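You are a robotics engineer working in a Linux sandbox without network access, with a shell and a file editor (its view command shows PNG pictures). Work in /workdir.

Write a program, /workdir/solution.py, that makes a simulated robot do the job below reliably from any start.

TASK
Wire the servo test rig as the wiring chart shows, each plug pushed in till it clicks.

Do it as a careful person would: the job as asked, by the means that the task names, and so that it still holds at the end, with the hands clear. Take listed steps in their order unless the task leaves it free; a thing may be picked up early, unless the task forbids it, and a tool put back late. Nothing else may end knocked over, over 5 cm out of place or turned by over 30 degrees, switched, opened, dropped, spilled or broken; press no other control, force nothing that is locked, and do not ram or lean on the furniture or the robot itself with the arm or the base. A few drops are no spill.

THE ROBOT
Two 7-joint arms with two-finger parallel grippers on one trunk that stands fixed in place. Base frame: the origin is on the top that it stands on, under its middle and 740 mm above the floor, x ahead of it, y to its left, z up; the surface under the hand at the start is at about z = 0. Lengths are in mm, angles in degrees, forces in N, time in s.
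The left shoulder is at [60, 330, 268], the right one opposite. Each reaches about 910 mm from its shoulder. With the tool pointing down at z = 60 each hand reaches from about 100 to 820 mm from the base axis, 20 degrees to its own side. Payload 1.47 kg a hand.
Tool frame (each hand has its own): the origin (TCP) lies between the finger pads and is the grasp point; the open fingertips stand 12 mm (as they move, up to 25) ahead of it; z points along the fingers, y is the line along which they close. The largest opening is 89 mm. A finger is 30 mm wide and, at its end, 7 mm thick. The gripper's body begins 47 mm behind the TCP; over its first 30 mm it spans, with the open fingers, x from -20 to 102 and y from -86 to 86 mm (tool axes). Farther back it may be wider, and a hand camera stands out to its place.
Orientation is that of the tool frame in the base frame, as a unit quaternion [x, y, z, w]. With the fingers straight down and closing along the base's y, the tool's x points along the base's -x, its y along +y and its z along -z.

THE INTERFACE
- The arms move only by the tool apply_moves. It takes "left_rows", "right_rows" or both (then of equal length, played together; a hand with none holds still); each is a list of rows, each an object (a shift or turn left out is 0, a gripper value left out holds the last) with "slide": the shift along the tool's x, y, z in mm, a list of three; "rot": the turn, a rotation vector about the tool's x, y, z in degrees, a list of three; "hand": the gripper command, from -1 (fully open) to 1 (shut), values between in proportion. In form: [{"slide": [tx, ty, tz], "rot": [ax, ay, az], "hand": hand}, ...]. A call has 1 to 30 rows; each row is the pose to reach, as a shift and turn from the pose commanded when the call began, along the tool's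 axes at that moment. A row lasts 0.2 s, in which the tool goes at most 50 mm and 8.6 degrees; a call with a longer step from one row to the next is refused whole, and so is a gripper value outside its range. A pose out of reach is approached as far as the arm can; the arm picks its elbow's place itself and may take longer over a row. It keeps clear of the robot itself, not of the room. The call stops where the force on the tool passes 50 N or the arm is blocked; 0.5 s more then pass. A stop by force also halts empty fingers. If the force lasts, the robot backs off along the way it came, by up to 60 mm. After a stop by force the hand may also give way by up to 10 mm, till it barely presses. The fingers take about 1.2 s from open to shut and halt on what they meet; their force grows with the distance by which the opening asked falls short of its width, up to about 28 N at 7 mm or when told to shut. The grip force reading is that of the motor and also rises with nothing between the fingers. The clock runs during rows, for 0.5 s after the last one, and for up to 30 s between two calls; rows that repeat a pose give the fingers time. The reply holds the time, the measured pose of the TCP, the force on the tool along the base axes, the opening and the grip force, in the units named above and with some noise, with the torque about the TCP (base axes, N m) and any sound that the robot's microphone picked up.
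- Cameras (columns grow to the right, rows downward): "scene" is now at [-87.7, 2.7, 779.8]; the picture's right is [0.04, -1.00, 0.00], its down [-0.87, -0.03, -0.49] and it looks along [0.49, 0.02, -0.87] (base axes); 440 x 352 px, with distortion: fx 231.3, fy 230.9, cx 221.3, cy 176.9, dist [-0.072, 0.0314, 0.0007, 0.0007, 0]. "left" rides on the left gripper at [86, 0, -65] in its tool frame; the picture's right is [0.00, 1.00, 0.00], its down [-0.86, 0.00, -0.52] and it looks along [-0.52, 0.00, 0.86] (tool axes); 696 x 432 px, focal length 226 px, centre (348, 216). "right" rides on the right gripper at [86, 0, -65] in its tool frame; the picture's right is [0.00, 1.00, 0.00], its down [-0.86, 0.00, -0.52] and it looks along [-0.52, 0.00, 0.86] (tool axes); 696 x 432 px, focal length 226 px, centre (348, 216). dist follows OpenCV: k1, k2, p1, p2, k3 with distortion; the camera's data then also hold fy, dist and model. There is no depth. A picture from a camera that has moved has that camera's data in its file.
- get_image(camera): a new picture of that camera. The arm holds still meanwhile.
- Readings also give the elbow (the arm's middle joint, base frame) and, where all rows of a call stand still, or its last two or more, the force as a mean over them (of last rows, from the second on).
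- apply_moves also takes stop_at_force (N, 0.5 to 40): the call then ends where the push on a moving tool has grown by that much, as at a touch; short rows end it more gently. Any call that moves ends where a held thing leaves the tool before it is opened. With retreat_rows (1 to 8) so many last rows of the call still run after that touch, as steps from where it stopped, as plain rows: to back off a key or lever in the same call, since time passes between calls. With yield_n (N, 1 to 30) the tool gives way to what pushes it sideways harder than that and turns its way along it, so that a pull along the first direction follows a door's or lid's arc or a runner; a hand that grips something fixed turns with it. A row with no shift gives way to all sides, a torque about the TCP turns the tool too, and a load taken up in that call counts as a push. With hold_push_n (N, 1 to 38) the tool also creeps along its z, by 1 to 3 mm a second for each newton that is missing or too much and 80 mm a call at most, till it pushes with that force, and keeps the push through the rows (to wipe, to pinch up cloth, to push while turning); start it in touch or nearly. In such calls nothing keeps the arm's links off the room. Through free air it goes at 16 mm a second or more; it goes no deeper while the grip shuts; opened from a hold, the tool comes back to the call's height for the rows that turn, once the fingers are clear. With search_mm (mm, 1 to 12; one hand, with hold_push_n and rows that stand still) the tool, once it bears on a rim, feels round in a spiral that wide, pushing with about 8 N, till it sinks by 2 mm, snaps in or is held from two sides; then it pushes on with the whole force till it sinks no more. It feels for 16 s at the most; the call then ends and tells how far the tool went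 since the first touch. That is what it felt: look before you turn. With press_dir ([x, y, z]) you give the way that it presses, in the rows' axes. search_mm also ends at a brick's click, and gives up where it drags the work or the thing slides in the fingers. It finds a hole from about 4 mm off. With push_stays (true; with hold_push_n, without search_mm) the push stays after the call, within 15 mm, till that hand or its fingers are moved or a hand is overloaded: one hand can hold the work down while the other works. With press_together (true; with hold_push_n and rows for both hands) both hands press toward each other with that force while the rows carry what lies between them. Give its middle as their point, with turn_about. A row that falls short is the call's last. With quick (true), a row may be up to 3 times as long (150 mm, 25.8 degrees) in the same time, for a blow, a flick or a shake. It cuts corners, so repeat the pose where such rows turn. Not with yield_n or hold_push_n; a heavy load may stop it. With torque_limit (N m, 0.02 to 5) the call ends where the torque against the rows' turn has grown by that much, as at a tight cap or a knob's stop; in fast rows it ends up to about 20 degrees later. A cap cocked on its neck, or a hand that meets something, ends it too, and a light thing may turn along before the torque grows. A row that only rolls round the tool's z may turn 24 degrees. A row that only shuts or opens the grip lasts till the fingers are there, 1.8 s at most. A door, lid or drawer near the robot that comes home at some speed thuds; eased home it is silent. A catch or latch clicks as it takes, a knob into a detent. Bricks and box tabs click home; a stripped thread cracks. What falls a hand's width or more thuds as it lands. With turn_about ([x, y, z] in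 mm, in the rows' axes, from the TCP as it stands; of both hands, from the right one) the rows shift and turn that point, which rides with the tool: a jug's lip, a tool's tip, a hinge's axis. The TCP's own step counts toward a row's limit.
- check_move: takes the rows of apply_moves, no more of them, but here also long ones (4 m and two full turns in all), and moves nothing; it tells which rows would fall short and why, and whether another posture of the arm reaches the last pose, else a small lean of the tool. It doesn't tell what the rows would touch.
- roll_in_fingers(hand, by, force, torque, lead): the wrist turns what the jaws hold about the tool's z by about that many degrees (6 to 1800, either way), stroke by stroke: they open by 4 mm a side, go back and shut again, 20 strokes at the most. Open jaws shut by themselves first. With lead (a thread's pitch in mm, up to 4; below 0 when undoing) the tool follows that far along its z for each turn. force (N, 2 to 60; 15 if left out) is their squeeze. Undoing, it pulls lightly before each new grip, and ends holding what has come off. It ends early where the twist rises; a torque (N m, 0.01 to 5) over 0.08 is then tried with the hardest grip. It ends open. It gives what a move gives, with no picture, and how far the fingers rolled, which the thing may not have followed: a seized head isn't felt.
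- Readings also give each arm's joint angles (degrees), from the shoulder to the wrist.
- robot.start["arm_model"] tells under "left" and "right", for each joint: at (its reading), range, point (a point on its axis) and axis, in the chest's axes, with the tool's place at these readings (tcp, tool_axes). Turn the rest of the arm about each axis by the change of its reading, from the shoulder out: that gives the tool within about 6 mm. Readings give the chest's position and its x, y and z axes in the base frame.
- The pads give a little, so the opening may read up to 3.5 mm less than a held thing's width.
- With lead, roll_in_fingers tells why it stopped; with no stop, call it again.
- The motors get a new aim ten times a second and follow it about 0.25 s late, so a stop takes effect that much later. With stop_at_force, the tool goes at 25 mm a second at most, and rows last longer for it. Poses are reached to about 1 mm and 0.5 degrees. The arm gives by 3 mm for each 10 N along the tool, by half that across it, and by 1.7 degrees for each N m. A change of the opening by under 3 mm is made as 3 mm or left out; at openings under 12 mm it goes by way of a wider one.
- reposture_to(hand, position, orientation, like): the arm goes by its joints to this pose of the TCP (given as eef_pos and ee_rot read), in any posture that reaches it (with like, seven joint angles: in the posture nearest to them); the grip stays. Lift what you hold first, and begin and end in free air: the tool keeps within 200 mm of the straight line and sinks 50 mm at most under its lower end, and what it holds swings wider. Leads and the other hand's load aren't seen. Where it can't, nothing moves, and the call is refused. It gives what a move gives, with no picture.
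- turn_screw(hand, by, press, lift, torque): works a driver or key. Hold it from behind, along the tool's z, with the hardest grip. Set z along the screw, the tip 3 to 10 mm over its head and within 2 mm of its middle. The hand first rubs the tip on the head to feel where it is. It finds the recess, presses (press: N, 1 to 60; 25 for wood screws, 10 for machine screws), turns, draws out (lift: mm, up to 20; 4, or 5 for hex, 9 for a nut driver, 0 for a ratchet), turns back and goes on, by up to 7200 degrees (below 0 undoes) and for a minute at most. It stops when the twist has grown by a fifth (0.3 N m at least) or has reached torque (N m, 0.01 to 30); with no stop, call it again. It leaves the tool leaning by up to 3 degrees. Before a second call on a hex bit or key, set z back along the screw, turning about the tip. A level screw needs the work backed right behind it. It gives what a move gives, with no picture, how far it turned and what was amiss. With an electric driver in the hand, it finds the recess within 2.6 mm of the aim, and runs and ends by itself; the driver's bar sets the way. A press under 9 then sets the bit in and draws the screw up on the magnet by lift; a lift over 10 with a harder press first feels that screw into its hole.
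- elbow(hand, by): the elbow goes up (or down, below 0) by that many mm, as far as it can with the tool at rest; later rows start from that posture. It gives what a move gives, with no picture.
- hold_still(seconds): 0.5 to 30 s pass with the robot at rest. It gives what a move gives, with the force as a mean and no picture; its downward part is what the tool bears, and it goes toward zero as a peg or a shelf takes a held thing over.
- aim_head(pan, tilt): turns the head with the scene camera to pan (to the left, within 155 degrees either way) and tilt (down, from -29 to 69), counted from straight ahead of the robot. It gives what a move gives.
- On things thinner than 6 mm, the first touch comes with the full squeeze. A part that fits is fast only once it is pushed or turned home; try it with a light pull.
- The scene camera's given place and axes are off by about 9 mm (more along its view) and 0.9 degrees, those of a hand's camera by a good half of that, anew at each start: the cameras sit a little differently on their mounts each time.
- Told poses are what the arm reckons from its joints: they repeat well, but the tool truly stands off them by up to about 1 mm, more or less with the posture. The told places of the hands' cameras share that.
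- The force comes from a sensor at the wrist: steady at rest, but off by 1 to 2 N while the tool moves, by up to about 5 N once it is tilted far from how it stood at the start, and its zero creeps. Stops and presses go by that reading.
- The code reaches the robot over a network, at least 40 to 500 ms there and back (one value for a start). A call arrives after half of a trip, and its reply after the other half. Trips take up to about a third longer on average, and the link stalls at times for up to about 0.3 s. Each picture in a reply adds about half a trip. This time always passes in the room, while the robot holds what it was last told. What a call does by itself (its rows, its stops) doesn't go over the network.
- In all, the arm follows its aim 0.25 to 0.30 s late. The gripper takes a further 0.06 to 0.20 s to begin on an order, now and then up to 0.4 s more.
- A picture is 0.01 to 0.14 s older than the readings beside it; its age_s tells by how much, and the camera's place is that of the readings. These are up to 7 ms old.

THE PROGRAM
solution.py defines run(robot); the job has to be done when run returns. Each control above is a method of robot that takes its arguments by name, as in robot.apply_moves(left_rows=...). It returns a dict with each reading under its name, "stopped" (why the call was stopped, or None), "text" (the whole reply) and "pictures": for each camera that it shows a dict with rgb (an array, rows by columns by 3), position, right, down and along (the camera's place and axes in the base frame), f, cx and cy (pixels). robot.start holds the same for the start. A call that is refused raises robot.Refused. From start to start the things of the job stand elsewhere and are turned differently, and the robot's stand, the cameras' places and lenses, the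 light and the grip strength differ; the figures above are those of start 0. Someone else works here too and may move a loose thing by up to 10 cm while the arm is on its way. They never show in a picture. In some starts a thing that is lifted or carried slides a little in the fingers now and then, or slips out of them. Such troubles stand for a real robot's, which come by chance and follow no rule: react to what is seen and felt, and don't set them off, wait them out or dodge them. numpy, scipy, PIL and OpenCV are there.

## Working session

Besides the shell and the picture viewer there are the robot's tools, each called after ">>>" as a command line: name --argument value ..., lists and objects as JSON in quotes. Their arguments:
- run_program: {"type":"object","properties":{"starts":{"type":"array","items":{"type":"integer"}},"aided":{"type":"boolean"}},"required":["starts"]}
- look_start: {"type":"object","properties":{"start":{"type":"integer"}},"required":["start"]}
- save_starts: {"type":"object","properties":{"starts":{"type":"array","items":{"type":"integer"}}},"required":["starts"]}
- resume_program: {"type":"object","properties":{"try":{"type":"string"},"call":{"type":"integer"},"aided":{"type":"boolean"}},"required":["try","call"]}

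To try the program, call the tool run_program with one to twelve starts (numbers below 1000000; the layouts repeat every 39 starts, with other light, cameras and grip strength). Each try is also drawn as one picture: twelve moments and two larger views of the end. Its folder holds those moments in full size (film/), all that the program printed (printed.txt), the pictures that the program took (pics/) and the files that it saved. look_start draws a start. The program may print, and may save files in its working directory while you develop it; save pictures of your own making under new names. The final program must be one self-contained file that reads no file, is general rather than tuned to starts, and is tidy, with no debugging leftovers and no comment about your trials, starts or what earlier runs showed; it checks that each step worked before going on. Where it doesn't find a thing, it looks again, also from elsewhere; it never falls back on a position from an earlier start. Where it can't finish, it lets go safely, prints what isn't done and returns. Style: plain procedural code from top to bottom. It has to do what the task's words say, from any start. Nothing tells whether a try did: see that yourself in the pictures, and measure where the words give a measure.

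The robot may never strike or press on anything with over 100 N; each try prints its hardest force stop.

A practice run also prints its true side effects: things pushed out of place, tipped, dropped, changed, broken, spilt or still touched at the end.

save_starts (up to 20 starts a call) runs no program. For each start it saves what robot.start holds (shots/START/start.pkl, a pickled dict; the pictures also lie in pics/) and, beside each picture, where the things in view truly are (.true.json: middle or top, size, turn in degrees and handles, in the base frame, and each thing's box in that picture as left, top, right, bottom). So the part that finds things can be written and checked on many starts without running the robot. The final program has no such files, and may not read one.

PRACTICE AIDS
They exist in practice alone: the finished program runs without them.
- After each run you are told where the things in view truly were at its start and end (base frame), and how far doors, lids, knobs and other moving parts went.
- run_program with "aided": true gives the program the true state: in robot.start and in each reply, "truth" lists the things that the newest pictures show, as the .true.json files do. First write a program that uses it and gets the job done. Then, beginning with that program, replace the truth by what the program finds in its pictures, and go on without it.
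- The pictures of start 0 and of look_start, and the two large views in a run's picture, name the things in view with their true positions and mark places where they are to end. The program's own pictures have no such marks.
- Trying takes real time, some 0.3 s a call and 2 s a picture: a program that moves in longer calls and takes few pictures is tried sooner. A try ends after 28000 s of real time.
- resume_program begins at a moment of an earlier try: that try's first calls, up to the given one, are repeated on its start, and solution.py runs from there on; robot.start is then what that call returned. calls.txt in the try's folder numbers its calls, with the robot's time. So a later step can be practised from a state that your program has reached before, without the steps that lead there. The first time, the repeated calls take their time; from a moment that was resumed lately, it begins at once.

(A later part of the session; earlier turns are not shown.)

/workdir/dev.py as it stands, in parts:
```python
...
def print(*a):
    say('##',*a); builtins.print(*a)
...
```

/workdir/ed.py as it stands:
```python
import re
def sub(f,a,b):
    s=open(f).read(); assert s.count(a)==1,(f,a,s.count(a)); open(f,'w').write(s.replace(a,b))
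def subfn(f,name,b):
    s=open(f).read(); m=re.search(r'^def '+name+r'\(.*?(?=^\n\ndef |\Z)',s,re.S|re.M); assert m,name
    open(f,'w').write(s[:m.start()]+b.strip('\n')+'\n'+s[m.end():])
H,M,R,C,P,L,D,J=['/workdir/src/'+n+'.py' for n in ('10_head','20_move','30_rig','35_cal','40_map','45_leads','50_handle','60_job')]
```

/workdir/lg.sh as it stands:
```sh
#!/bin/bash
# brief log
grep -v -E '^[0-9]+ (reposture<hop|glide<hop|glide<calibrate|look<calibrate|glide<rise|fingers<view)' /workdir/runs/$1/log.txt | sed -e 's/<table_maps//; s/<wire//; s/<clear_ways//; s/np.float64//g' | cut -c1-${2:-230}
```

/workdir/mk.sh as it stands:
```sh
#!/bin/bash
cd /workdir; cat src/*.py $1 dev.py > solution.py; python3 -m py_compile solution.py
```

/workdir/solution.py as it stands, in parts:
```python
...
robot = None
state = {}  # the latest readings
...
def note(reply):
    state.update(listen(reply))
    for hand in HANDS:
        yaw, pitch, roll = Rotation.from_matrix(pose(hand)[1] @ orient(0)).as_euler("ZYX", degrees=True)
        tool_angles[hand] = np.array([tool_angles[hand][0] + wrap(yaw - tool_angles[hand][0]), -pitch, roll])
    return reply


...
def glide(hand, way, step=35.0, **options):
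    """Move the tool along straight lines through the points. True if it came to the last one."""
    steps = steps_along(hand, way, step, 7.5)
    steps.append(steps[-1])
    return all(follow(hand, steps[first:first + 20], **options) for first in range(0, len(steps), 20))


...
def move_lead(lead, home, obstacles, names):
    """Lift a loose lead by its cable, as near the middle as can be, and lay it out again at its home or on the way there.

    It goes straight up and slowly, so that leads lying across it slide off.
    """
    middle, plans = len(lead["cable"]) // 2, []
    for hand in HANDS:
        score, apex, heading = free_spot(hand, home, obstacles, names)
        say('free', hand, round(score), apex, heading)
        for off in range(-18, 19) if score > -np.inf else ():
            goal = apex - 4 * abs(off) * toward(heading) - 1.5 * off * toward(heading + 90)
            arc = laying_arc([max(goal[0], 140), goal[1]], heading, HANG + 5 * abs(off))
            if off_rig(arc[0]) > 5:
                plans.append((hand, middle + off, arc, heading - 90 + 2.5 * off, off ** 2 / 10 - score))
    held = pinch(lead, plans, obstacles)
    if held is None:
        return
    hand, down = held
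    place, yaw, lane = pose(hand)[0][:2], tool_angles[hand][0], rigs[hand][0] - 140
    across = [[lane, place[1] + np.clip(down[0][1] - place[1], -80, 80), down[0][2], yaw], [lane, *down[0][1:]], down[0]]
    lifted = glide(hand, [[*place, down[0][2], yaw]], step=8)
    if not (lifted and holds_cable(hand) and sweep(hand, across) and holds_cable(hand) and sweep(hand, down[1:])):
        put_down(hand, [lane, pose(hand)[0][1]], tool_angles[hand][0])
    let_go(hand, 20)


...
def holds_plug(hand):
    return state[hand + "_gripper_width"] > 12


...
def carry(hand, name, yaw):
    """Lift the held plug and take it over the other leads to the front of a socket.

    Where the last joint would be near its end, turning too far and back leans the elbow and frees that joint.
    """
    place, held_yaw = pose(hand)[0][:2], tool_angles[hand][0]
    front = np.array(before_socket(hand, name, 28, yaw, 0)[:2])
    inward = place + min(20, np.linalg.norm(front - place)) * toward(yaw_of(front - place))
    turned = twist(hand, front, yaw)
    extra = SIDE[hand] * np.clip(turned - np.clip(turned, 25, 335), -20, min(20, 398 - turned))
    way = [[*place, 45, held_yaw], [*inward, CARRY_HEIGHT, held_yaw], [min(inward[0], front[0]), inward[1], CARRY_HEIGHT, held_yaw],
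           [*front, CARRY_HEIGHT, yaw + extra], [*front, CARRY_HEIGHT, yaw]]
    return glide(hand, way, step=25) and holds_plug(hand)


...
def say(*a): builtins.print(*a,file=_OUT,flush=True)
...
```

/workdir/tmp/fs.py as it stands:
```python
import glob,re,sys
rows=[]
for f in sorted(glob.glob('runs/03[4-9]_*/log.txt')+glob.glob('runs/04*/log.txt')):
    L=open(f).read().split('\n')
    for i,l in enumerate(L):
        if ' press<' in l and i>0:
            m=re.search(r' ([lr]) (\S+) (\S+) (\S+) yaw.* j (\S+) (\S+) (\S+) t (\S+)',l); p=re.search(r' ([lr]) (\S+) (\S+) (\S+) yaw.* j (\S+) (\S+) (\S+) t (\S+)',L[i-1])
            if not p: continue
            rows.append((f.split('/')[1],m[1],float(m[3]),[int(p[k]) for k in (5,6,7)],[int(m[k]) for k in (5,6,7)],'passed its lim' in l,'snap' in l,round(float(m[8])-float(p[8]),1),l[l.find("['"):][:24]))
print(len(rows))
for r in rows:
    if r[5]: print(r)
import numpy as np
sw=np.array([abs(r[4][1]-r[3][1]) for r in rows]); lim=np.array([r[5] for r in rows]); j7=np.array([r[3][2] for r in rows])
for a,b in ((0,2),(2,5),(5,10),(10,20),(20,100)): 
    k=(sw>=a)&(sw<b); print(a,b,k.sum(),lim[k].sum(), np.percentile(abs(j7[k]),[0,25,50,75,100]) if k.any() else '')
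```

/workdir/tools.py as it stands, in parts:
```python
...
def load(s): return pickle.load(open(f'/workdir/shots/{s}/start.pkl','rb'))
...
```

```bash
cd /workdir && cat >> tmp/fs.py <<'E'
print()
for r in sorted(rows,key=lambda r:(round(abs(r[2])/5),r[3][2]>0,abs(r[3][1]))):
    if abs(r[2])>275: print(r[0][-8:],r[1],r[2],r[3],r[4],'LIM' if r[5] else '','' if r[6] else 'nosnap',r[7],r[8])
E
python3 tmp/fs.py | tail -n +17; python3 - <<'E'
import pickle
s=pickle.load(open('/workdir/shots/0/start.pkl','rb'))
for j in s['arm_model']['right']['joints'] if 'joints' in s['arm_model']['right'] else s['arm_model']['right']: print(j)
E
```

```text
tart1093 l 277.0 [46, -38, -164] [46, -38, -171]   4.1 ['[11.0, 0.0, 2.8]', 'he
tart1097 l 277.4 [46, -39, -163] [47, -39, -172]   6.1 ['[9.4, 0.1, 3.1]', 'hea
tart1089 l 278.2 [19, -11, -165] [20, -12, -170]  nosnap 17.8 ['[2.2, 0.2, -6.0]']
tart1082 l 279.3 [43, -37, -164] [45, -38, -175]   4.9 ['[11.1, 0.2, 3.1]', 'he
tart1120 l 277.6 [44, -37, -163] [46, -38, -173]   3.9 ['[11.5, 0.1, 3.1]', 'he
tart1076 l 278.3 [44, -38, -164] [46, -38, -173]   6.4 ['[9.4, -0.1, 2.6]', 'he
tart1089 l 278.5 [46, -38, -168] [21, -13, -176]  nosnap 13.3 ['[2.6, -0.2, -5.4]', 's
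tart1108 l 278.4 [45, -38, -162] [46, -39, -171]   3.4 ['[9.8, 0.4, 2.1]', 'hea
tart1110 l 279.8 [44, -38, -163] [104, -99, -173] LIM  7.8 ['[13.2, -0.6, 1.6]', 'h
tart1072 l 277.6 [46, -39, -164] [47, -39, -172]   6.3 ['[9.5, -0.2, 2.9]', 'he
tart1089 l 278.3 [46, -39, -162] [47, -39, -174]  nosnap 13.8 ['[2.9, 0.0, -4.6]', 'sa
tart1089 l 278.2 [45, -39, -164] [47, -39, -174]   4.5 ['[10.7, 0.1, 3.2]', 'he
tart1094 l 278.4 [46, -39, -163] [48, -40, -174]   7.3 ['[9.5, 0.4, 3.0]', 'hea
tart1095 l 278.3 [46, -39, -163] [47, -39, -173]   4.5 ['[9.9, 0.0, 2.5]', 'hea
tart1098 l 278.3 [45, -39, -163] [47, -39, -173]   3.8 ['[11.4, -0.1, 2.9]', 'h
tart1100 l 278.0 [46, -39, -163] [48, -40, -174]   4.7 ['[10.3, 0.1, 2.9]', 'he
tart1104 l 278.8 [46, -39, -164] [47, -40, -176]   8.2 ['[10.7, 0.4, 3.2]', 'he
tart1105 l 277.8 [46, -39, -164] [27, -20, -176]   9.2 ['left hand out of reach
tart1117 l 277.9 [46, -39, -163] [47, -39, -172]   7.0 ['[9.6, 0.0, 2.9]', 'hea
tart1113 l 278.2 [49, -42, -162] [51, -43, -174]   4.8 ['[10.3, 0.3, 2.6]', 'he
tart1089 r -285.1 [47, -41, -164] [48, -41, -175]   4.8 ['[13.2, -0.4, 3.3]', 'h
tart1104 r -285.1 [47, -41, -162] [49, -42, -176]   4.4 ['[13.3, -0.7, 3.4]', 'h
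tart1093 r -284.8 [48, -42, -163] [50, -43, -175]   5.2 ['[12.4, -0.4, 3.3]', 'h
tart1108 r -285.5 [47, -42, -163] [50, -43, -172]   4.8 ['[12.5, 0.3, 2.8]', 'he
tart1110 r -285.2 [47, -42, -163] [49, -42, -175]   5.2 ['[11.8, -0.6, 2.9]', 'h
tart1113 r -285.0 [48, -42, -162] [50, -43, -175]   9.0 ['[13.0, 0.2, 3.8]', 'he
tart1076 r -284.8 [48, -43, -163] [51, -44, -174]   5.6 ['[11.6, -0.1, 2.9]', 'h
tart1082 r -285.3 [48, -43, -163] [49, -42, -176]   5.3 ['[12.2, -0.2, 3.1]', 'h
tart1094 r -285.3 [48, -43, -163] [51, -44, -174]   4.9 ['[13.0, -0.4, 3.2]', 'h
tart1095 r -285.3 [48, -43, -163] [49, -42, -176]   5.0 ['[13.5, -0.1, 3.2]', 'h
tart1097 r -284.3 [49, -43, -163] [51, -44, -175]   4.7 ['[12.9, -0.5, 2.7]', 'h
tart1098 r -285.4 [48, -43, -162] [51, -44, -174]   4.6 ['[13.1, 0.0, 3.4]', 'he
tart1117 r -284.9 [48, -43, -162] [51, -44, -174]   5.1 ['[13.2, -0.2, 3.4]', 'h
tart1100 r -284.8 [49, -44, -163] [50, -43, -171]   15.6 ['[11.8, -0.1, 3.1]', 'h
tart1072 r -285.5 [50, -45, -162] [47, -41, -176]   8.1 ['[12.0, -0.4, 3.0]', 'h
tart1105 r -285.1 [50, -45, -162] [49, -42, -175]   5.5 ['[13.6, 0.0, 4.2]', 'he
tart1096 l 293.9 [54, -51, -163] [58, -52, -175]   3.9 ['[11.4, 0.0, 2.9]', 'he
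tart1114 l 293.6 [54, -51, -162] [57, -51, -176]   8.2 ['[10.6, 0.2, 3.0]', 'he
tart1106 l 294.4 [55, -51, -162] [59, -53, -175]   4.1 ['left hand out of reach
tart1135 l 294.2 [55, -52, -161] [60, -55, -174]   4.4 ['left hand out of reach
tart1153 l 294.4 [55, -52, -162] [60, -55, -175]   4.4 ['left hand out of reach
tart1109 l 293.8 [78, -78, -147] [97, -94, -154]   7.1 ['[9.7, 0.0, 2.7]', 'hea
tart1116 l 294.4 [80, -80, -145] [97, -94, -152]   4.9 ['[12.2, 0.3, 3.5]', 'he
tart1131 l 327.4 [67, -72, -158] [100, -101, -170] LIM  6.1 ['[11.0, 0.1, 2.3]', 'he
tart1053 l 328.2 [59, -67, -152] [90, -91, -171] LIM nosnap 10.4 ['[5.6, 0.1, -9.6]', 'st
tart1053 l 328.4 [64, -69, -159] [106, -107, -168] LIM nosnap 4.9 ['[11.4, 0.1, -3.1]', 's
tart1053 l 328.0 [67, -70, -165] [107, -107, -165]  nosnap 8.8 ]
tart1099 l 328.1 [66, -70, -159] [87, -88, -174]   4.3 ['[11.7, 0.4, 3.0]', 'he
tart1118 l 328.9 [66, -71, -159] [96, -97, -173] LIM  5.2 ['[11.0, 0.3, 2.3]', 'he
tart1170 l 328.2 [68, -73, -157] [89, -91, -166]   4.0 ['[11.7, 0.0, 3.1]', 'he
tart1209 l 328.3 [68, -74, -156] [90, -93, -166]   4.5 ['[10.4, 0.2, 2.4]', 'he
tart1053 l 328.3 [-66, 72, 159] [-77, 80, 166]  nosnap 3.9 ['[5.8, -0.1, 2.1]', 'sa
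tart1053 l 328.0 [-71, 75, 164] [-96, 98, 172] LIM  4.1 ['[11.1, -0.2, 2.1]', 'h
tart1063 r -335.1 [64, -71, -159] [100, -102, -172] LIM  5.0 ['[14.7, -0.3, 3.8]', 'h
tart1103 r -335.4 [65, -71, -159] [96, -99, -173] LIM  4.5 ['[14.4, -0.4, 1.8]', 'h
tart1119 r -334.3 [64, -71, -158] [98, -100, -170] LIM  5.0 ['[14.7, 0.0, 1.9]', 'he
tart1146 r -335.3 [66, -72, -158] [88, -92, -168]   4.5 ['[14.3, -0.3, 3.7]', 'h
tart1114 l 377.4 [69, -84, -154] [82, -93, -157]   4.1 ['[11.5, -0.1, 2.8]', 'h
tart1109 l 377.4 [-49, 43, 163] [-51, 44, 173]   4.2 ['[10.9, -0.2, 3.1]', 'h
tart1096 l 377.9 [68, -84, -155] [83, -94, -158]   6.2 ['[9.8, -0.1, 2.6]', 'he
tart1135 l 378.3 [69, -84, -155] [86, -96, -159]   7.6 ['[11.3, 0.1, 4.4]', 'he
tart1153 l 378.0 [68, -84, -155] [83, -93, -158]   7.9 ['[10.2, -0.1, 2.9]', 'h
tart1116 l 378.4 [69, -84, -155] [82, -92, -157]   4.2 ['[10.5, -0.1, 2.9]', 'h
tart1106 l 378.3 [70, -85, -155] [83, -93, -157]   4.1 ['[11.6, 0.2, 3.0]', 'he
at
range
point
axis
slides
tcp
tool_axes
```

```bash
cd /workdir && cat exr.py | head -40; ls *.py; cat > tmp/ik.py <<'E'
import pickle, numpy as np
from scipy.spatial.transform import Rotation as R
from scipy.optimize import least_squares
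s=pickle.load(open('/workdir/shots/0/start.pkl','rb'))
m=s['arm_model']['left']
at=np.array(m['at']);P=np.array(m['point']);A=np.array(m['axis']);tcp=np.array(m['tcp']);T=np.array(m['tool_axes'])
def fk(q):
    p=tcp.copy(); ax=T.T.copy()
    for i in reversed(range(7)):
        r=R.from_rotvec(A[i]/np.linalg.norm(A[i])*np.radians(q[i]-at[i])).as_matrix()
        p=P[i]+r@(p-P[i]); ax=r@ax
    return p+[0,0,268],ax
def orient(yaw, pitch=0.0, roll=0.0):
    return R.from_euler("ZYX", [yaw, -pitch, roll], degrees=True).as_matrix() @ np.diag([-1.0, 1.0, -1.0])
def ik(pos,ax,j2,q0):
    def f(x):
        q=np.r_[x[:2],j2,x[2:]]; p,a=fk(q)
        return np.r_[(p-pos)/3,R.from_matrix(ax.T@a).as_rotvec(degrees=True)]
    r=least_squares(f,np.r_[q0[:2],q0[3:]]); return np.r_[r.x[:2],j2,r.x[2:]],r.cost
if __name__=='__main__':
    print(m['range']); print(fk(at)[0])
    for y in (330,280,378):
      for pitch in (-4,5,15,25):
        q=np.array([0,20,0,120,0,40,-180.]); out=[]
        for j2 in range(0,-101,-10):
            q,c=ik(np.array([420,y,57]),orient(0,pitch),j2,q); out.append('%d/%d'%(q[6],q[5]))
        print(y,pitch,*out)
E
python3 tmp/ik.py
```

```text
_job=run
def rerun(r,name,seats=()):
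    global calibrate
    resume(r,name,0); seated.update(n for l in seats if not isinstance(l,str) for n in CHART[l]); seated.update(n for n in seats if isinstance(n,str))
    calibrate=lambda h:None
    _job(r)
def resume(r,run,n):
    "restore the program's state as it was at call n of a run"
    global robot
    import pickle
    robot=r; note(r.start)
    L=pickle.load(open(f'/workdir/runs/{run}/log.pkl','rb'))
    rigs.update(L[-1]['rigs'])
    for l in L:
        if l['mount'] is not None: mounts[l['cam']]=l['mount']
    for h in HANDS:
        p=pose(h)[0]
        if abs(p[1])>500 and p[2]>280: parked.add(h)
        t=twist(h,p,tool_angles[h][0]); j=state[h+'_joint angles'][6]+180
        tool_angles[h][0]+=SIDE[h]*360*round((j-t)/360)
def tell(tag,c='',cam='scene'):
    T=robot.get_image(camera=cam)['truth']
    say(tag,[(q['name'][0],np.round(q['centre']).astype(int).tolist(),q['tilt'],round(q['yaw']+90),q['foot_top_z']) for q in T if 'plug' in q['name'] and (q['name'][0] in c or not c)])
def rel(tag,h,c,n=1):
  for k in range(n):
    T=robot.get_image(camera='scene')['truth']; p=pose(h)[0]
    say(tag,np.round(p).astype(int),[(np.round(q['centre']-p*[1,1,0]).astype(int).tolist(),q['tilt'],round(q['yaw']+90)) for q in T if 'plug' in q['name'] and q['name'][0]==c and np.linalg.norm(q['centre'][:2]-p[:2])<200])
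def tops(tag):
    T=robot.get_image(camera='scene')['truth']
    say(tag,[(q['name'][0],np.round(q['centre'][:2]).astype(int).tolist(),int(q['top_z'])) for q in T if 'lead' in q['name'] and q['centre'][1]>-200],[(q['name'][0],int(q['centre'][2])) for q in T if 'plug' in q['name'] and q['centre'][2]>9])
base.py
base2.py
dev.py
ed.py
ev.py
ex1.py
ex10.py
ex2.py
ex3.py
ex4.py
ex5.py
ex6.py
ex7.py
ex8.py
ex9.py
exc.py
exr.py
mot.py
off.py
regress.py
sheet.py
solution.py
tools.py
[[-175.0, 175.0], [-116.0, 118.0], [-175.0, 175.0], [-3.0, 181.0], [-175.0, 175.0], [-95.0, 178.0], [-175.0, 175.0]]
[363.7 285.6 318.9]
330 -4 -180/35 -180/35 -180/35 -180/35 -180/35 -181/35 -181/35 -182/35 -186/35 -179/34 -173/35
330 5 -180/22 -178/22 -177/22 -176/22 -174/22 -172/22 -170/23 -165/24 -157/26 -137/41 -202/26
330 15 -180/6 -176/6 -172/7 -168/7 -164/7 -159/8 -154/9 -147/11 -138/15 -125/31 -134/5
330 25 -179/-11 -185/-11 -191/-11 -198/-11 -204/-12 -211/-12 -218/-13 -226/-14 -237/-16 -263/2 -266/-4
280 -4 -173/35 -173/35 -173/35 -174/35 -174/35 -175/35 -176/35 -177/35 -184/36 -172/34 -162/36
280 5 -170/22 -169/22 -168/22 -167/22 -166/23 -164/23 -162/23 -158/24 -151/25 -129/41 -190/25
280 15 -161/7 -158/7 -155/8 -152/8 -148/8 -145/9 -141/10 -135/12 -127/16 -116/30 -128/6
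280 25 -212/-12 -212/-12 -213/-12 -214/-12 -214/-12 -215/-12 -216/-12 -217/-12 -218/-13 -221/-13 -230/-15
378 -4 -186/35 -186/35 -187/35 -187/35 -188/35 -188/35 -189/35 -191/35 -197/36 -186/34 -175/36
378 5 -189/22 -188/22 -187/22 -186/22 -185/22 -183/22 -180/23 -176/23 -169/25 -145/41 -208/25
378 15 -198/7 -194/7 -191/7 -187/7 -182/7 -177/7 -171/8 -164/9 -154/12 -135/31 -145/7
378 25 -149/-12 -150/-12 -152/-12 -154/-11 -160/-11 -177/-11 -207/-11 -231/-12 -251/-15 -266/-31 -272/2
```

```bash
cd /workdir && cat > tmp/ik2.py <<'E'
exec(open('/workdir/tmp/ik.py').read().split("if __name__")[0])
def elbow(q):
    p=P[3].copy()
    for i in reversed(range(3)):
        r=R.from_rotvec(A[i]/np.linalg.norm(A[i])*np.radians(q[i]-at[i])).as_matrix(); p=P[i]+r@(p-P[i])
    return p+[0,0,268]
print(elbow(at))
def ik2(pos,ax,ey,q0):
    def f(q):
        p,a=fk(q)
        return np.r_[(p-pos)/3,R.from_matrix(ax.T@a).as_rotvec(degrees=True),(elbow(q)[1]-ey)/3]
    r=least_squares(f,q0); return r.x,r.cost
for y in (330,280,378):
  for pitch in (-4,5):
    q=np.array([60,20,-60,120,0,30,-160.]); out=[]
    for e in (120,90,60,30): q,c=ik2(np.array([420,y,57]),orient(0,pitch),330+e,q)
    for e in (15,30,45,60,90,120,150):
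        q,c=ik2(np.array([420,y,57]),orient(0,pitch),330+e,q); out.append('%d:z%d j%d,%d,%d j7 %d'%(e,elbow(q)[2],q[0],q[1],q[2],q[6]))
    print(y,pitch,*out,sep=' | ')
E
python3 tmp/ik2.py; ./lg.sh 040_start1118 200 | grep -B14 -A2 "passed its" | grep -v PIC; ./lg.sh 040_start1116 200 | grep -A14 "plug_in battery OUT" | grep -v PIC
```

```text
[ 50.9 552.7 465.3]
330 | -4 | 15:z559 j105,-2,-105 j7 -176 | 30:z558 j97,-5,-98 j7 -172 | 45:z556 j95,-8,-96 j7 -169 | 60:z554 j93,-11,-95 j7 -165 | 90:z546 j92,-17,-94 j7 -159 | 120:z534 j91,-23,-94 j7 -153 | 150:z519 j90,-30,-93 j7 -147
330 | 5 | 15:z563 j38,-4,-39 j7 -175 | 30:z562 j57,-6,-60 j7 -170 | 45:z560 j67,-8,-70 j7 -165 | 60:z557 j72,-11,-76 j7 -161 | 90:z549 j77,-17,-83 j7 -153 | 120:z538 j80,-23,-86 j7 -146 | 150:z523 j81,-29,-87 j7 -141
280 | -4 | 15:z558 j114,-4,-107 j7 -167 | 30:z557 j107,-7,-101 j7 -163 | 45:z554 j104,-10,-98 j7 -160 | 60:z551 j103,-13,-97 j7 -156 | 90:z542 j101,-19,-96 j7 -150 | 120:z529 j100,-25,-95 j7 -144 | 150:z512 j99,-32,-94 j7 -138
280 | 5 | 15:z562 j61,-4,-54 j7 -163 | 30:z561 j74,-7,-69 j7 -158 | 45:z558 j81,-9,-76 j7 -154 | 60:z555 j84,-12,-81 j7 -150 | 90:z547 j88,-18,-85 j7 -142 | 120:z535 j90,-24,-88 j7 -136 | 150:z519 j91,-31,-89 j7 -131
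378 | -4 | 15:z559 j125,-1,-132 j7 -184 | 30:z558 j99,-4,-107 j7 -181 | 45:z557 j92,-7,-101 j7 -177 | 60:z554 j89,-10,-98 j7 -174 | 90:z547 j86,-16,-96 j7 -167 | 120:z536 j85,-22,-95 j7 -161 | 150:z522 j84,-29,-94 j7 -155
378 | 5 | 15:z563 j24,-3,-33 j7 -185 | 30:z562 j50,-5,-59 j7 -181 | 45:z560 j60,-7,-71 j7 -176 | 60:z558 j66,-10,-77 j7 -171 | 90:z550 j71,-16,-84 j7 -163 | 120:z539 j73,-22,-87 j7 -156 | 150:z524 j74,-28,-88 j7 -150
plug_in battery OUT [397. 446.] 25 0 left clear 4.720269857178281
200 follow<glide<hop<travel l 393.1 444.0 110.7 yaw 24 F -0.1 -0.2 0.3 w 88.9 0.0 j 0 -19 -170 t 414.5  
201 fingers<grasp<plug_in<second_end l 393.4 443.9 110.7 yaw 24 F -0.5 -0.4 0.3 w 28.3 0.1 j 0 -19 -170 t 416.4  
204 follow<glide<lower<grasp l 393.6 444.3 79.5 yaw 26 F -0.3 -0.1 0.7 w 28.3 0.1 j 0 -20 -170 t 420.7  
205 follow<glide<lower<grasp l 393.8 443.8 30.0 yaw 26 F -0.3 0.0 0.4 w 28.3 0.0 j 1 -19 -174 t 423.8  
206 fingers<grasp<plug_in<second_end l 393.9 443.9 30.2 yaw 26 F -0.1 0.0 0.3 w 17.2 27.7 j 1 -19 -174 t 425.6  
207 follow<glide<carry<plug_in l 387.4 377.9 85.2 yaw 0 F -0.3 0.1 0.3 w 17.2 28.0 j 60 -72 -156 t 429.5  
208 follow<glide<push_in<plug_in l 392.8 377.7 62.1 yaw 0 pitch 5.0 F -0.5 -0.4 0.4 w 17.2 28.0 j 61 -77 -154 t 431.1  
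211 follow<glide<push_in<plug_in l 408.6 378.4 56.3 yaw 0 pitch 5.0 F -0.4 0.1 0.1 w 16.9 28.0 j 69 -84 -155 t 434.7  
212 press<push_in<plug_in<second_end l 425.5 378.4 59.4 yaw 0 F -2.5 0.3 1.0 w 16.9 27.8 j 82 -92 -157 t 438.9  ['[10.5, -0.1, 2.9]', 'heard: snap', 'sank']
213 fingers<let_go<plug_in<second_end l 425.5 378.4 59.4 yaw 0 F -0.3 -0.3 0.2 w 28.1 0.1 j 82 -93 -157 t 440.5  
214 follow<glide<rise<let_go l 425.3 378.3 129.7 yaw 0 F -0.5 0.2 -0.1 w 28.1 0.1 j 65 -70 -159 t 442.0  
215 follow<glide<rise<hop l 425.8 379.0 189.4 yaw 0 F -0.2 -0.3 0.4 w 28.1 0.0 j 60 -60 -159 t 443.5  
```

```bash
cd /workdir && cat > tmp/e8.py <<'E'
exec(open('ed.py').read())
sub(D,'''    middle, plans = len(lead["cable"]) // 2, []
''','''    middle, plans = len(lead["cable"]) // 2, []
    span = min(18, middle - 3)
''')
sub(D,'for off in range(-18, 19) if score > -np.inf else ():','for off in range(-span, span + 1) if score > -np.inf else ():')
sub(D,'''    Where the last joint would be near its end, turning too far and back leans the elbow and frees that joint.
''','''    Where the last joint would be near its end, turning too far and back leans the elbow to the side that frees
    that joint. Lowered on that side, the elbow stays calm during the push.
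''')
sub(D,'''    return glide(hand, way, step=25) and holds_plug(hand)
''','''    if not glide(hand, way, step=25):
        return False
    if abs(extra) > 8 or not 17 < turned < 343:
        note(robot.elbow(hand=hand, by=-35))
        say('elbow', round(turned), round(extra), state[hand + "_elbow"])
    return holds_plug(hand)
''')
sub(D,'if abs(extra) > 8 or not 17 < turned < 343:','if not 15 < turned < 345:')
E
python3 tmp/e8.py && ./mk.sh && grep -n -A16 "^def carry" solution.py
```

```text
935:def carry(hand, name, yaw):
936-    """Lift the held plug and take it over the other leads to the front of a socket.
937-
938-    Where the last joint would be near its end, turning too far and back leans the elbow to the side that frees
939-    that joint. Lowered on that side, the elbow stays calm during the push.
940-    """
941-    place, held_yaw = pose(hand)[0][:2], tool_angles[hand][0]
942-    front = np.array(before_socket(hand, name, 28, yaw, 0)[:2])
943-    inward = place + min(20, np.linalg.norm(front - place)) * toward(yaw_of(front - place))
944-    turned = twist(hand, front, yaw)
945-    extra = SIDE[hand] * np.clip(turned - np.clip(turned, 25, 335), -20, min(20, 398 - turned))
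946-    way = [[*place, 45, held_yaw], [*inward, CARRY_HEIGHT, held_yaw], [min(inward[0], front[0]), inward[1], CARRY_HEIGHT, held_yaw],
947-           [*front, CARRY_HEIGHT, yaw + extra], [*front, CARRY_HEIGHT, yaw]]
948-    if not glide(hand, way, step=25):
949-        return False
950-    if not 15 < turned < 345:
951-        note(robot.elbow(hand=hand, by=-35))
```

>>> run_program --starts '[1151,1159,1122,1123,1125,1126,1127,1129]'

```text
start 1151: the program ran to its end; ended at 977 s after 534 calls; force stops 0; side effects: none; picture: runs/041_start1151/film.png
truly, at the start (base frame, mm): power lead middle [297.0, 76.0, 5.0]; power plug middle [400.0, 101.0, 7.0], turned -99.0 degrees; power plug middle [387.0, 22.0, 7.0], turned -99.0 degrees; bus lead middle [264.0, 169.0, 3.0]; bus plug middle [357.0, 225.0, 7.0], turned -82.0 degrees; bus plug middle [370.0, 146.0, 7.0], turned -80.0 degrees; camera lead middle [277.0, -264.0, 3.0]; camera plug middle [340.0, -178.0, 7.0], turned -59.0 degrees; camera plug middle [382.0, -247.0, 7.0], turned -59.0 degrees; power lead middle [170.0, 207.0, 4.0]; power plug middle [253.0, 275.0, 7.0], turned -73.0 degrees; power plug middle [276.0, 199.0, 8.0], turned -73.0 degrees; bus lead middle [176.0, 53.0, 3.0]; bus plug middle [285.0, 49.0, 7.0], turned -114.0 degrees; bus plug middle [253.0, -24.0, 7.0], turned -114.0 degrees; wiring chart middle [632.0, 58.0, 133.0], turned -90.0 degrees
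truly, at the end (base frame, mm): power lead middle [333.0, 160.0, 19.0]; power plug middle [429.0, 196.0, 36.0], turned -90.0 degrees; power plug middle [429.0, 123.0, 36.0], turned -90.0 degrees; bus lead middle [334.0, -48.0, 21.0]; bus plug middle [430.0, 23.0, 36.0], turned -89.0 degrees; bus plug middle [430.0, -118.0, 36.0], turned -90.0 degrees; camera lead middle [333.0, 11.0, 18.0]; camera plug middle [429.0, 73.0, 36.0], turned -90.0 degrees; camera plug middle [428.0, -51.0, 36.0], turned -90.0 degrees; power lead middle [331.0, 284.0, 23.0]; power plug middle [429.0, 328.0, 36.0], turned -88.0 degrees; power plug middle [429.0, 244.0, 36.0], turned -90.0 degrees; bus lead middle [332.0, -199.0, 19.0]; bus plug middle [430.0, -162.0, 36.0], turned -90.0 degrees; bus plug middle [430.0, -235.0, 36.0], turned -90.0 degrees; spare wheel middle [360.0, -720.0, 13.0], turned 40.0 degrees
All ten plugs have clicked home.

start 1159: the program ran to its end; ended at 1370 s after 714 calls; force stops 0; side effects: none; picture: runs/041_start1159/film.png
truly, at the start (base frame, mm): power lead middle [242.0, 10.0, 3.0]; power plug middle [345.0, 37.0, 7.0], turned -97.0 degrees; power plug middle [335.0, -42.0, 7.0], turned -97.0 degrees; bus lead middle [267.0, 134.0, 3.0]; bus plug middle [371.0, 163.0, 7.0], turned -97.0 degrees; bus plug middle [362.0, 83.0, 7.0], turned -97.0 degrees; camera lead middle [268.0, -216.0, 4.0]; camera plug middle [376.0, -220.0, 8.0], turned -110.0 degrees; camera plug middle [342.0, -291.0, 7.0], turned -115.0 degrees; power lead middle [214.0, 237.0, 3.0]; power plug middle [311.0, 283.0, 7.0], turned -87.0 degrees; power plug middle [315.0, 203.0, 7.0], turned -87.0 degrees; bus lead middle [288.0, -156.0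, 4.0]; bus plug middle [375.0, -86.0, 7.0], turned -70.0 degrees; bus plug middle [391.0, -159.0, 7.0], turned -69.0 degrees; wiring chart middle [625.0, 0.0, 133.0], turned -90.0 degrees
truly, at the end (base frame, mm): power lead middle [332.0, 110.0, 19.0]; power plug middle [429.0, 146.0, 36.0], turned -90.0 degrees; power plug middle [429.0, 73.0, 36.0], turned -90.0 degrees; bus lead middle [334.0, -99.0, 21.0]; bus plug middle [430.0, -27.0, 36.0], turned -90.0 degrees; camera lead middle [333.0, -39.0, 18.0]; camera plug middle [429.0, 23.0, 36.0], turned -90.0 degrees; camera plug middle [428.0, -101.0, 36.0], turned -90.0 degrees; power lead middle [332.0, 236.0, 20.0]; power plug middle [429.0, 278.0, 36.0], turned -90.0 degrees; power plug middle [428.0, 194.0, 37.0], turned -90.0 degrees; bus lead middle [332.0, -247.0, 19.0]; bus plug middle [430.0, -212.0, 36.0], turned -90.0 degrees; bus plug middle [430.0, -285.0, 36.0], turned -90.0 degrees; spare wheel middle [360.0, -770.0, 13.0], turned 40.0 degrees; spare wheel middle [450.0, -800.0, 13.0], turned 0.0 degrees
All ten plugs have clicked home.

start 1122: the program ran to its end; ended at 1198 s after 686 calls; force stops 0; side effects: none; picture: runs/041_start1122/film.png
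truly, at the start (base frame, mm): power lead middle [284.0, 37.0, 3.0]; power plug middle [391.0, 32.0, 7.0], turned -111.0 degrees; power plug middle [360.0, -35.0, 7.0], turned -113.0 degrees; bus lead middle [238.0, 162.0, 3.0]; bus plug middle [352.0, 178.0, 7.0], turned -95.0 degrees; bus plug middle [322.0, 134.0, 7.0], turned -81.0 degrees; camera lead middle [266.0, -303.0, 3.0]; camera plug middle [360.0, -253.0, 7.0], turned -84.0 degrees; camera plug middle [369.0, -332.0, 7.0], turned -84.0 degrees; power lead middle [281.0, 255.0, 3.0]; power plug middle [374.0, 309.0, 7.0], turned -82.0 degrees; power plug middle [385.0, 230.0, 7.0], turned -82.0 degrees; bus lead middle [291.0, -100.0, 3.0]; bus plug middle [399.0, -84.0, 7.0], turned -103.0 degrees; bus plug middle [381.0, -161.0, 7.0], turned -103.0 degrees; wiring chart middle [627.0, -4.0, 133.0], turned -91.0 degrees
truly, at the end (base frame, mm): power lead middle [331.0, 112.0, 18.0]; power plug middle [427.0, 147.0, 36.0], turned -92.0 degrees; power plug middle [429.0, 73.0, 36.0], turned -91.0 degrees; bus lead middle [335.0, -101.0, 21.0]; bus plug middle [430.0, -27.0, 36.0], turned -90.0 degrees; bus plug middle [430.0, -168.0, 36.0], turned -90.0 degrees; camera lead middle [334.0, -38.0, 22.0]; camera plug middle [428.0, -101.0, 36.0], turned 90.0 degrees; camera plug middle [429.0, 23.0, 36.0], turned 90.0 degrees; power lead middle [332.0, 236.0, 20.0]; power plug middle [428.0, 278.0, 37.0], turned -90.0 degrees; power plug middle [429.0, 194.0, 36.0], turned -90.0 degrees; bus lead middle [332.0, -248.0, 19.0]; bus plug middle [430.0, -212.0, 36.0], turned -90.0 degrees; bus plug middle [430.0, -285.0, 36.0], turned -90.0 degrees; spare wheel middle [360.0, -770.0, 13.0], turned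 40.0 degrees
All ten plugs have clicked home.

start 1123: the program ran to its end; ended at 990 s after 527 calls; force stops 0; side effects: none; picture: runs/041_start1123/film.png
truly, at the start (base frame, mm): power lead middle [275.0, -23.0, 3.0]; power plug middle [360.0, 41.0, 7.0], turned -75.0 degrees; power plug middle [381.0, -36.0, 7.0], turned -75.0 degrees; bus lead middle [221.0, 134.0, 3.0]; bus plug middle [326.0, 162.0, 7.0], turned -97.0 degrees; bus plug middle [316.0, 82.0, 7.0], turned -97.0 degrees; camera lead middle [208.0, -229.0, 3.0]; camera plug middle [310.0, -196.0, 7.0], turned -94.0 degrees; camera plug middle [304.0, -276.0, 7.0], turned -94.0 degrees; power lead middle [294.0, 212.0, 3.0]; power plug middle [387.0, 255.0, 7.0], turned -82.0 degrees; power plug middle [398.0, 175.0, 7.0], turned -82.0 degrees; bus lead middle [295.0, -142.0, 3.0]; bus plug middle [398.0, -120.0, 7.0], turned -96.0 degrees; bus plug middle [390.0, -200.0, 7.0], turned -96.0 degrees; wiring chart middle [630.0, 16.0, 133.0], turned -89.0 degrees
truly, at the end (base frame, mm): power lead middle [331.0, 110.0, 18.0]; power plug middle [429.0, 146.0, 36.0], turned -90.0 degrees; power plug middle [429.0, 73.0, 36.0], turned -90.0 degrees; bus lead middle [334.0, -95.0, 21.0]; bus plug middle [430.0, -27.0, 36.0], turned -90.0 degrees; bus plug middle [430.0, -168.0, 36.0], turned -90.0 degrees; camera lead middle [334.0, -39.0, 18.0]; camera plug middle [429.0, 23.0, 36.0], turned -90.0 degrees; camera plug middle [429.0, -101.0, 36.0], turned -90.0 degrees; power lead middle [332.0, 246.0, 19.0]; power plug middle [429.0, 278.0, 36.0], turned -90.0 degrees; power plug middle [429.0, 194.0, 36.0], turned -90.0 degrees; bus lead middle [332.0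, -240.0, 18.0]; bus plug middle [430.0, -212.0, 36.0], turned -90.0 degrees; bus plug middle [430.0, -285.0, 36.0], turned -90.0 degrees; spare wheel middle [360.0, -770.0, 13.0], turned 40.0 degrees
All ten plugs have clicked home.

start 1125: the program ran to its end; ended at 1398 s after 736 calls; force stops 0; side effects: none; picture: runs/041_start1125/film.png
truly, at the start (base frame, mm): power lead middle [285.0, -25.0, 3.0]; power plug middle [372.0, 36.0, 7.0], turned -77.0 degrees; power plug middle [390.0, -42.0, 7.0], turned -77.0 degrees; bus lead middle [244.0, 115.0, 3.0]; bus plug middle [339.0, 168.0, 7.0], turned -82.0 degrees; bus plug middle [349.0, 89.0, 7.0], turned -82.0 degrees; camera lead middle [205.0, -158.0, 4.0]; camera plug middle [305.0, -119.0, 7.0], turned -91.0 degrees; camera plug middle [303.0, -200.0, 7.0], turned -91.0 degrees; power lead middle [253.0, 220.0, 3.0]; power plug middle [328.0, 296.0, 7.0], turned -67.0 degrees; power plug middle [359.0, 222.0, 7.0], turned -67.0 degrees; bus lead middle [264.0, -120.0, 3.0]; bus plug middle [365.0, -82.0, 7.0], turned -91.0 degrees; bus plug middle [363.0, -162.0, 7.0], turned -91.0 degrees; wiring chart middle [625.0, 0.0, 133.0], turned -90.0 degrees
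truly, at the end (base frame, mm): power lead middle [332.0, 110.0, 19.0]; power plug middle [429.0, 146.0, 36.0], turned -90.0 degrees; power plug middle [429.0, 73.0, 36.0], turned -90.0 degrees; bus lead middle [334.0, -97.0, 20.0]; bus plug middle [430.0, -27.0, 36.0], turned -90.0 degrees; bus plug middle [430.0, -168.0, 36.0], turned -90.0 degrees; camera lead middle [334.0, -39.0, 18.0]; camera plug middle [429.0, 23.0, 36.0], turned -90.0 degrees; camera plug middle [429.0, -101.0, 36.0], turned -90.0 degrees; power lead middle [332.0, 237.0, 19.0]; power plug middle [429.0, 278.0, 36.0], turned -90.0 degrees; power plug middle [428.0, 195.0, 36.0], turned -92.0 degrees; bus lead middle [331.0, -251.0, 24.0]; bus plug middle [430.0, -285.0, 36.0], turned 90.0 degrees; bus plug middle [431.0, -212.0, 36.0], turned 90.0 degrees; spare wheel middle [360.0, -770.0, 13.0], turned 40.0 degrees
All ten plugs have clicked home.

start 1126: the program ran to its end; ended at 927 s after 528 calls; force stops 0; side effects: none; picture: runs/041_start1126/film.png
truly, at the start (base frame, mm): power lead middle [269.0, -9.0, 3.0]; power plug middle [368.0, 33.0, 7.0], turned -89.0 degrees; power plug middle [369.0, -47.0, 7.0], turned -89.0 degrees; bus lead middle [262.0, 112.0, 3.0]; bus plug middle [350.0, 175.0, 7.0], turned -76.0 degrees; bus plug middle [369.0, 97.0, 7.0], turned -76.0 degrees; camera lead middle [194.0, -168.0, 3.0]; camera plug middle [295.0, -134.0, 7.0], turned -94.0 degrees; camera plug middle [290.0, -214.0, 7.0], turned -94.0 degrees; power lead middle [292.0, 278.0, 3.0]; power plug middle [383.0, 333.0, 7.0], turned -81.0 degrees; power plug middle [396.0, 254.0, 7.0], turned -81.0 degrees; bus lead middle [192.0, -44.0, 4.0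]; bus plug middle [286.0, 10.0, 7.0], turned -80.0 degrees; bus plug middle [297.0, -68.0, 7.0], turned -83.0 degrees; wiring chart middle [615.0, -6.0, 133.0], turned -90.0 degrees
truly, at the end (base frame, mm): power lead middle [331.0, 109.0, 19.0]; power plug middle [428.0, 146.0, 36.0], turned -89.0 degrees; power plug middle [429.0, 73.0, 36.0], turned -90.0 degrees; bus lead middle [334.0, -97.0, 21.0]; bus plug middle [430.0, -27.0, 36.0], turned -90.0 degrees; bus plug middle [430.0, -168.0, 36.0], turned -90.0 degrees; camera lead middle [333.0, -39.0, 18.0]; camera plug middle [428.0, 23.0, 36.0], turned -90.0 degrees; camera plug middle [429.0, -101.0, 36.0], turned -90.0 degrees; power lead middle [332.0, 235.0, 19.0]; power plug middle [429.0, 278.0, 36.0], turned -89.0 degrees; power plug middle [429.0, 194.0, 36.0], turned -90.0 degrees; bus lead middle [332.0, -248.0, 18.0]; bus plug middle [430.0, -212.0, 36.0], turned -90.0 degrees; bus plug middle [430.0, -285.0, 36.0], turned -90.0 degrees; spare wheel middle [360.0, -770.0, 13.0], turned 40.0 degrees
All ten plugs have clicked home.

start 1127: the program ran to its end; ended at 1015 s after 545 calls; force stops 0; side effects: none; picture: runs/041_start1127/film.png
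truly, at the start (base frame, mm): power lead middle [298.0, 1.0, 3.0]; power plug middle [397.0, 42.0, 7.0], turned -89.0 degrees; power plug middle [398.0, -38.0, 7.0], turned -89.0 degrees; bus lead middle [252.0, 120.0, 3.0]; bus plug middle [343.0, 180.0, 7.0], turned -78.0 degrees; bus plug middle [359.0, 101.0, 7.0], turned -78.0 degrees; camera lead middle [284.0, -274.0, 3.0]; camera plug middle [383.0, -234.0, 7.0], turned -90.0 degrees; camera plug middle [383.0, -314.0, 7.0], turned -90.0 degrees; power lead middle [254.0, 320.0, 3.0]; power plug middle [360.0, 309.0, 7.0], turned -118.0 degrees; power plug middle [323.0, 238.0, 7.0], turned -118.0 degrees; bus lead middle [251.0, -156.0, 3.0]; bus plug middle [343.0, -98.0, 7.0], turned -79.0 degrees; bus plug middle [357.0, -176.0, 7.0], turned -79.0 degrees; wiring chart middle [615.0, 5.0, 133.0], turned -90.0 degrees
truly, at the end (base frame, mm): power lead middle [331.0, 111.0, 18.0]; power plug middle [429.0, 146.0, 36.0], turned -90.0 degrees; power plug middle [428.0, 74.0, 36.0], turned -92.0 degrees; bus lead middle [334.0, -97.0, 21.0]; bus plug middle [430.0, -27.0, 36.0], turned -90.0 degrees; bus plug middle [430.0, -168.0, 36.0], turned -90.0 degrees; camera lead middle [333.0, -40.0, 18.0]; camera plug middle [428.0, 22.0, 36.0], turned -89.0 degrees; camera plug middle [428.0, -101.0, 36.0], turned -90.0 degrees; power lead middle [332.0, 236.0, 19.0]; power plug middle [429.0, 278.0, 36.0], turned -90.0 degrees; power plug middle [429.0, 194.0, 36.0], turned -90.0 degrees; bus lead middle [332.0, -248.0, 19.0]; bus plug middle [430.0, -212.0, 36.0], turned -90.0 degrees; bus plug middle [430.0, -285.0, 36.0], turned -90.0 degrees; spare wheel middle [360.0, -770.0, 13.0], turned 40.0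 degrees
All ten plugs have clicked home.

start 1129: the program ran to its end; ended at 986 s after 524 calls; force stops 0; side effects: none; picture: runs/041_start1129/film.png
truly, at the start (base frame, mm): power lead middle [267.0, -26.0, 3.0]; power plug middle [349.0, 32.0, 7.0], turned -69.0 degrees; power plug middle [377.0, -43.0, 7.0], turned -69.0 degrees; bus lead middle [253.0, 196.0, 3.0]; bus plug middle [359.0, 173.0, 7.0], turned -124.0 degrees; bus plug middle [315.0, 107.0, 7.0], turned -124.0 degrees; camera lead middle [257.0, -324.0, 3.0]; camera plug middle [315.0, -234.0, 7.0], turned -55.0 degrees; camera plug middle [361.0, -299.0, 7.0], turned -55.0 degrees; power lead middle [293.0, 297.0, 3.0]; power plug middle [397.0, 323.0, 7.0], turned -98.0 degrees; power plug middle [386.0, 243.0, 7.0], turned -98.0 degrees; bus lead middle [208.0, -155.0, 3.0]; bus plug middle [279.0, -73.0, 7.0], turned -63.0 degrees; bus plug middle [315.0, -144.0, 7.0], turned -63.0 degrees; wiring chart middle [625.0, 0.0, 133.0], turned -90.0 degrees
truly, at the end (base frame, mm): power lead middle [333.0, 124.0, 19.0]; power plug middle [429.0, 146.0, 36.0], turned -90.0 degrees; power plug middle [429.0, 73.0, 36.0], turned -90.0 degrees; bus lead middle [334.0, -95.0, 20.0]; bus plug middle [430.0, -27.0, 36.0], turned -90.0 degrees; bus plug middle [430.0, -168.0, 36.0], turned -90.0 degrees; camera lead middle [333.0, -39.0, 18.0]; camera plug middle [429.0, 23.0, 36.0], turned -90.0 degrees; camera plug middle [429.0, -101.0, 36.0], turned -90.0 degrees; power lead middle [332.0, 236.0, 19.0]; power plug middle [429.0, 278.0, 36.0], turned -90.0 degrees; power plug middle [429.0, 194.0, 36.0], turned -90.0 degrees; bus lead middle [332.0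, -253.0, 19.0]; bus plug middle [430.0, -212.0, 36.0], turned -90.0 degrees; bus plug middle [430.0, -285.0, 36.0], turned -90.0 degrees; spare wheel middle [360.0, -770.0, 13.0], turned 40.0 degrees
All ten plugs have clicked home.
```

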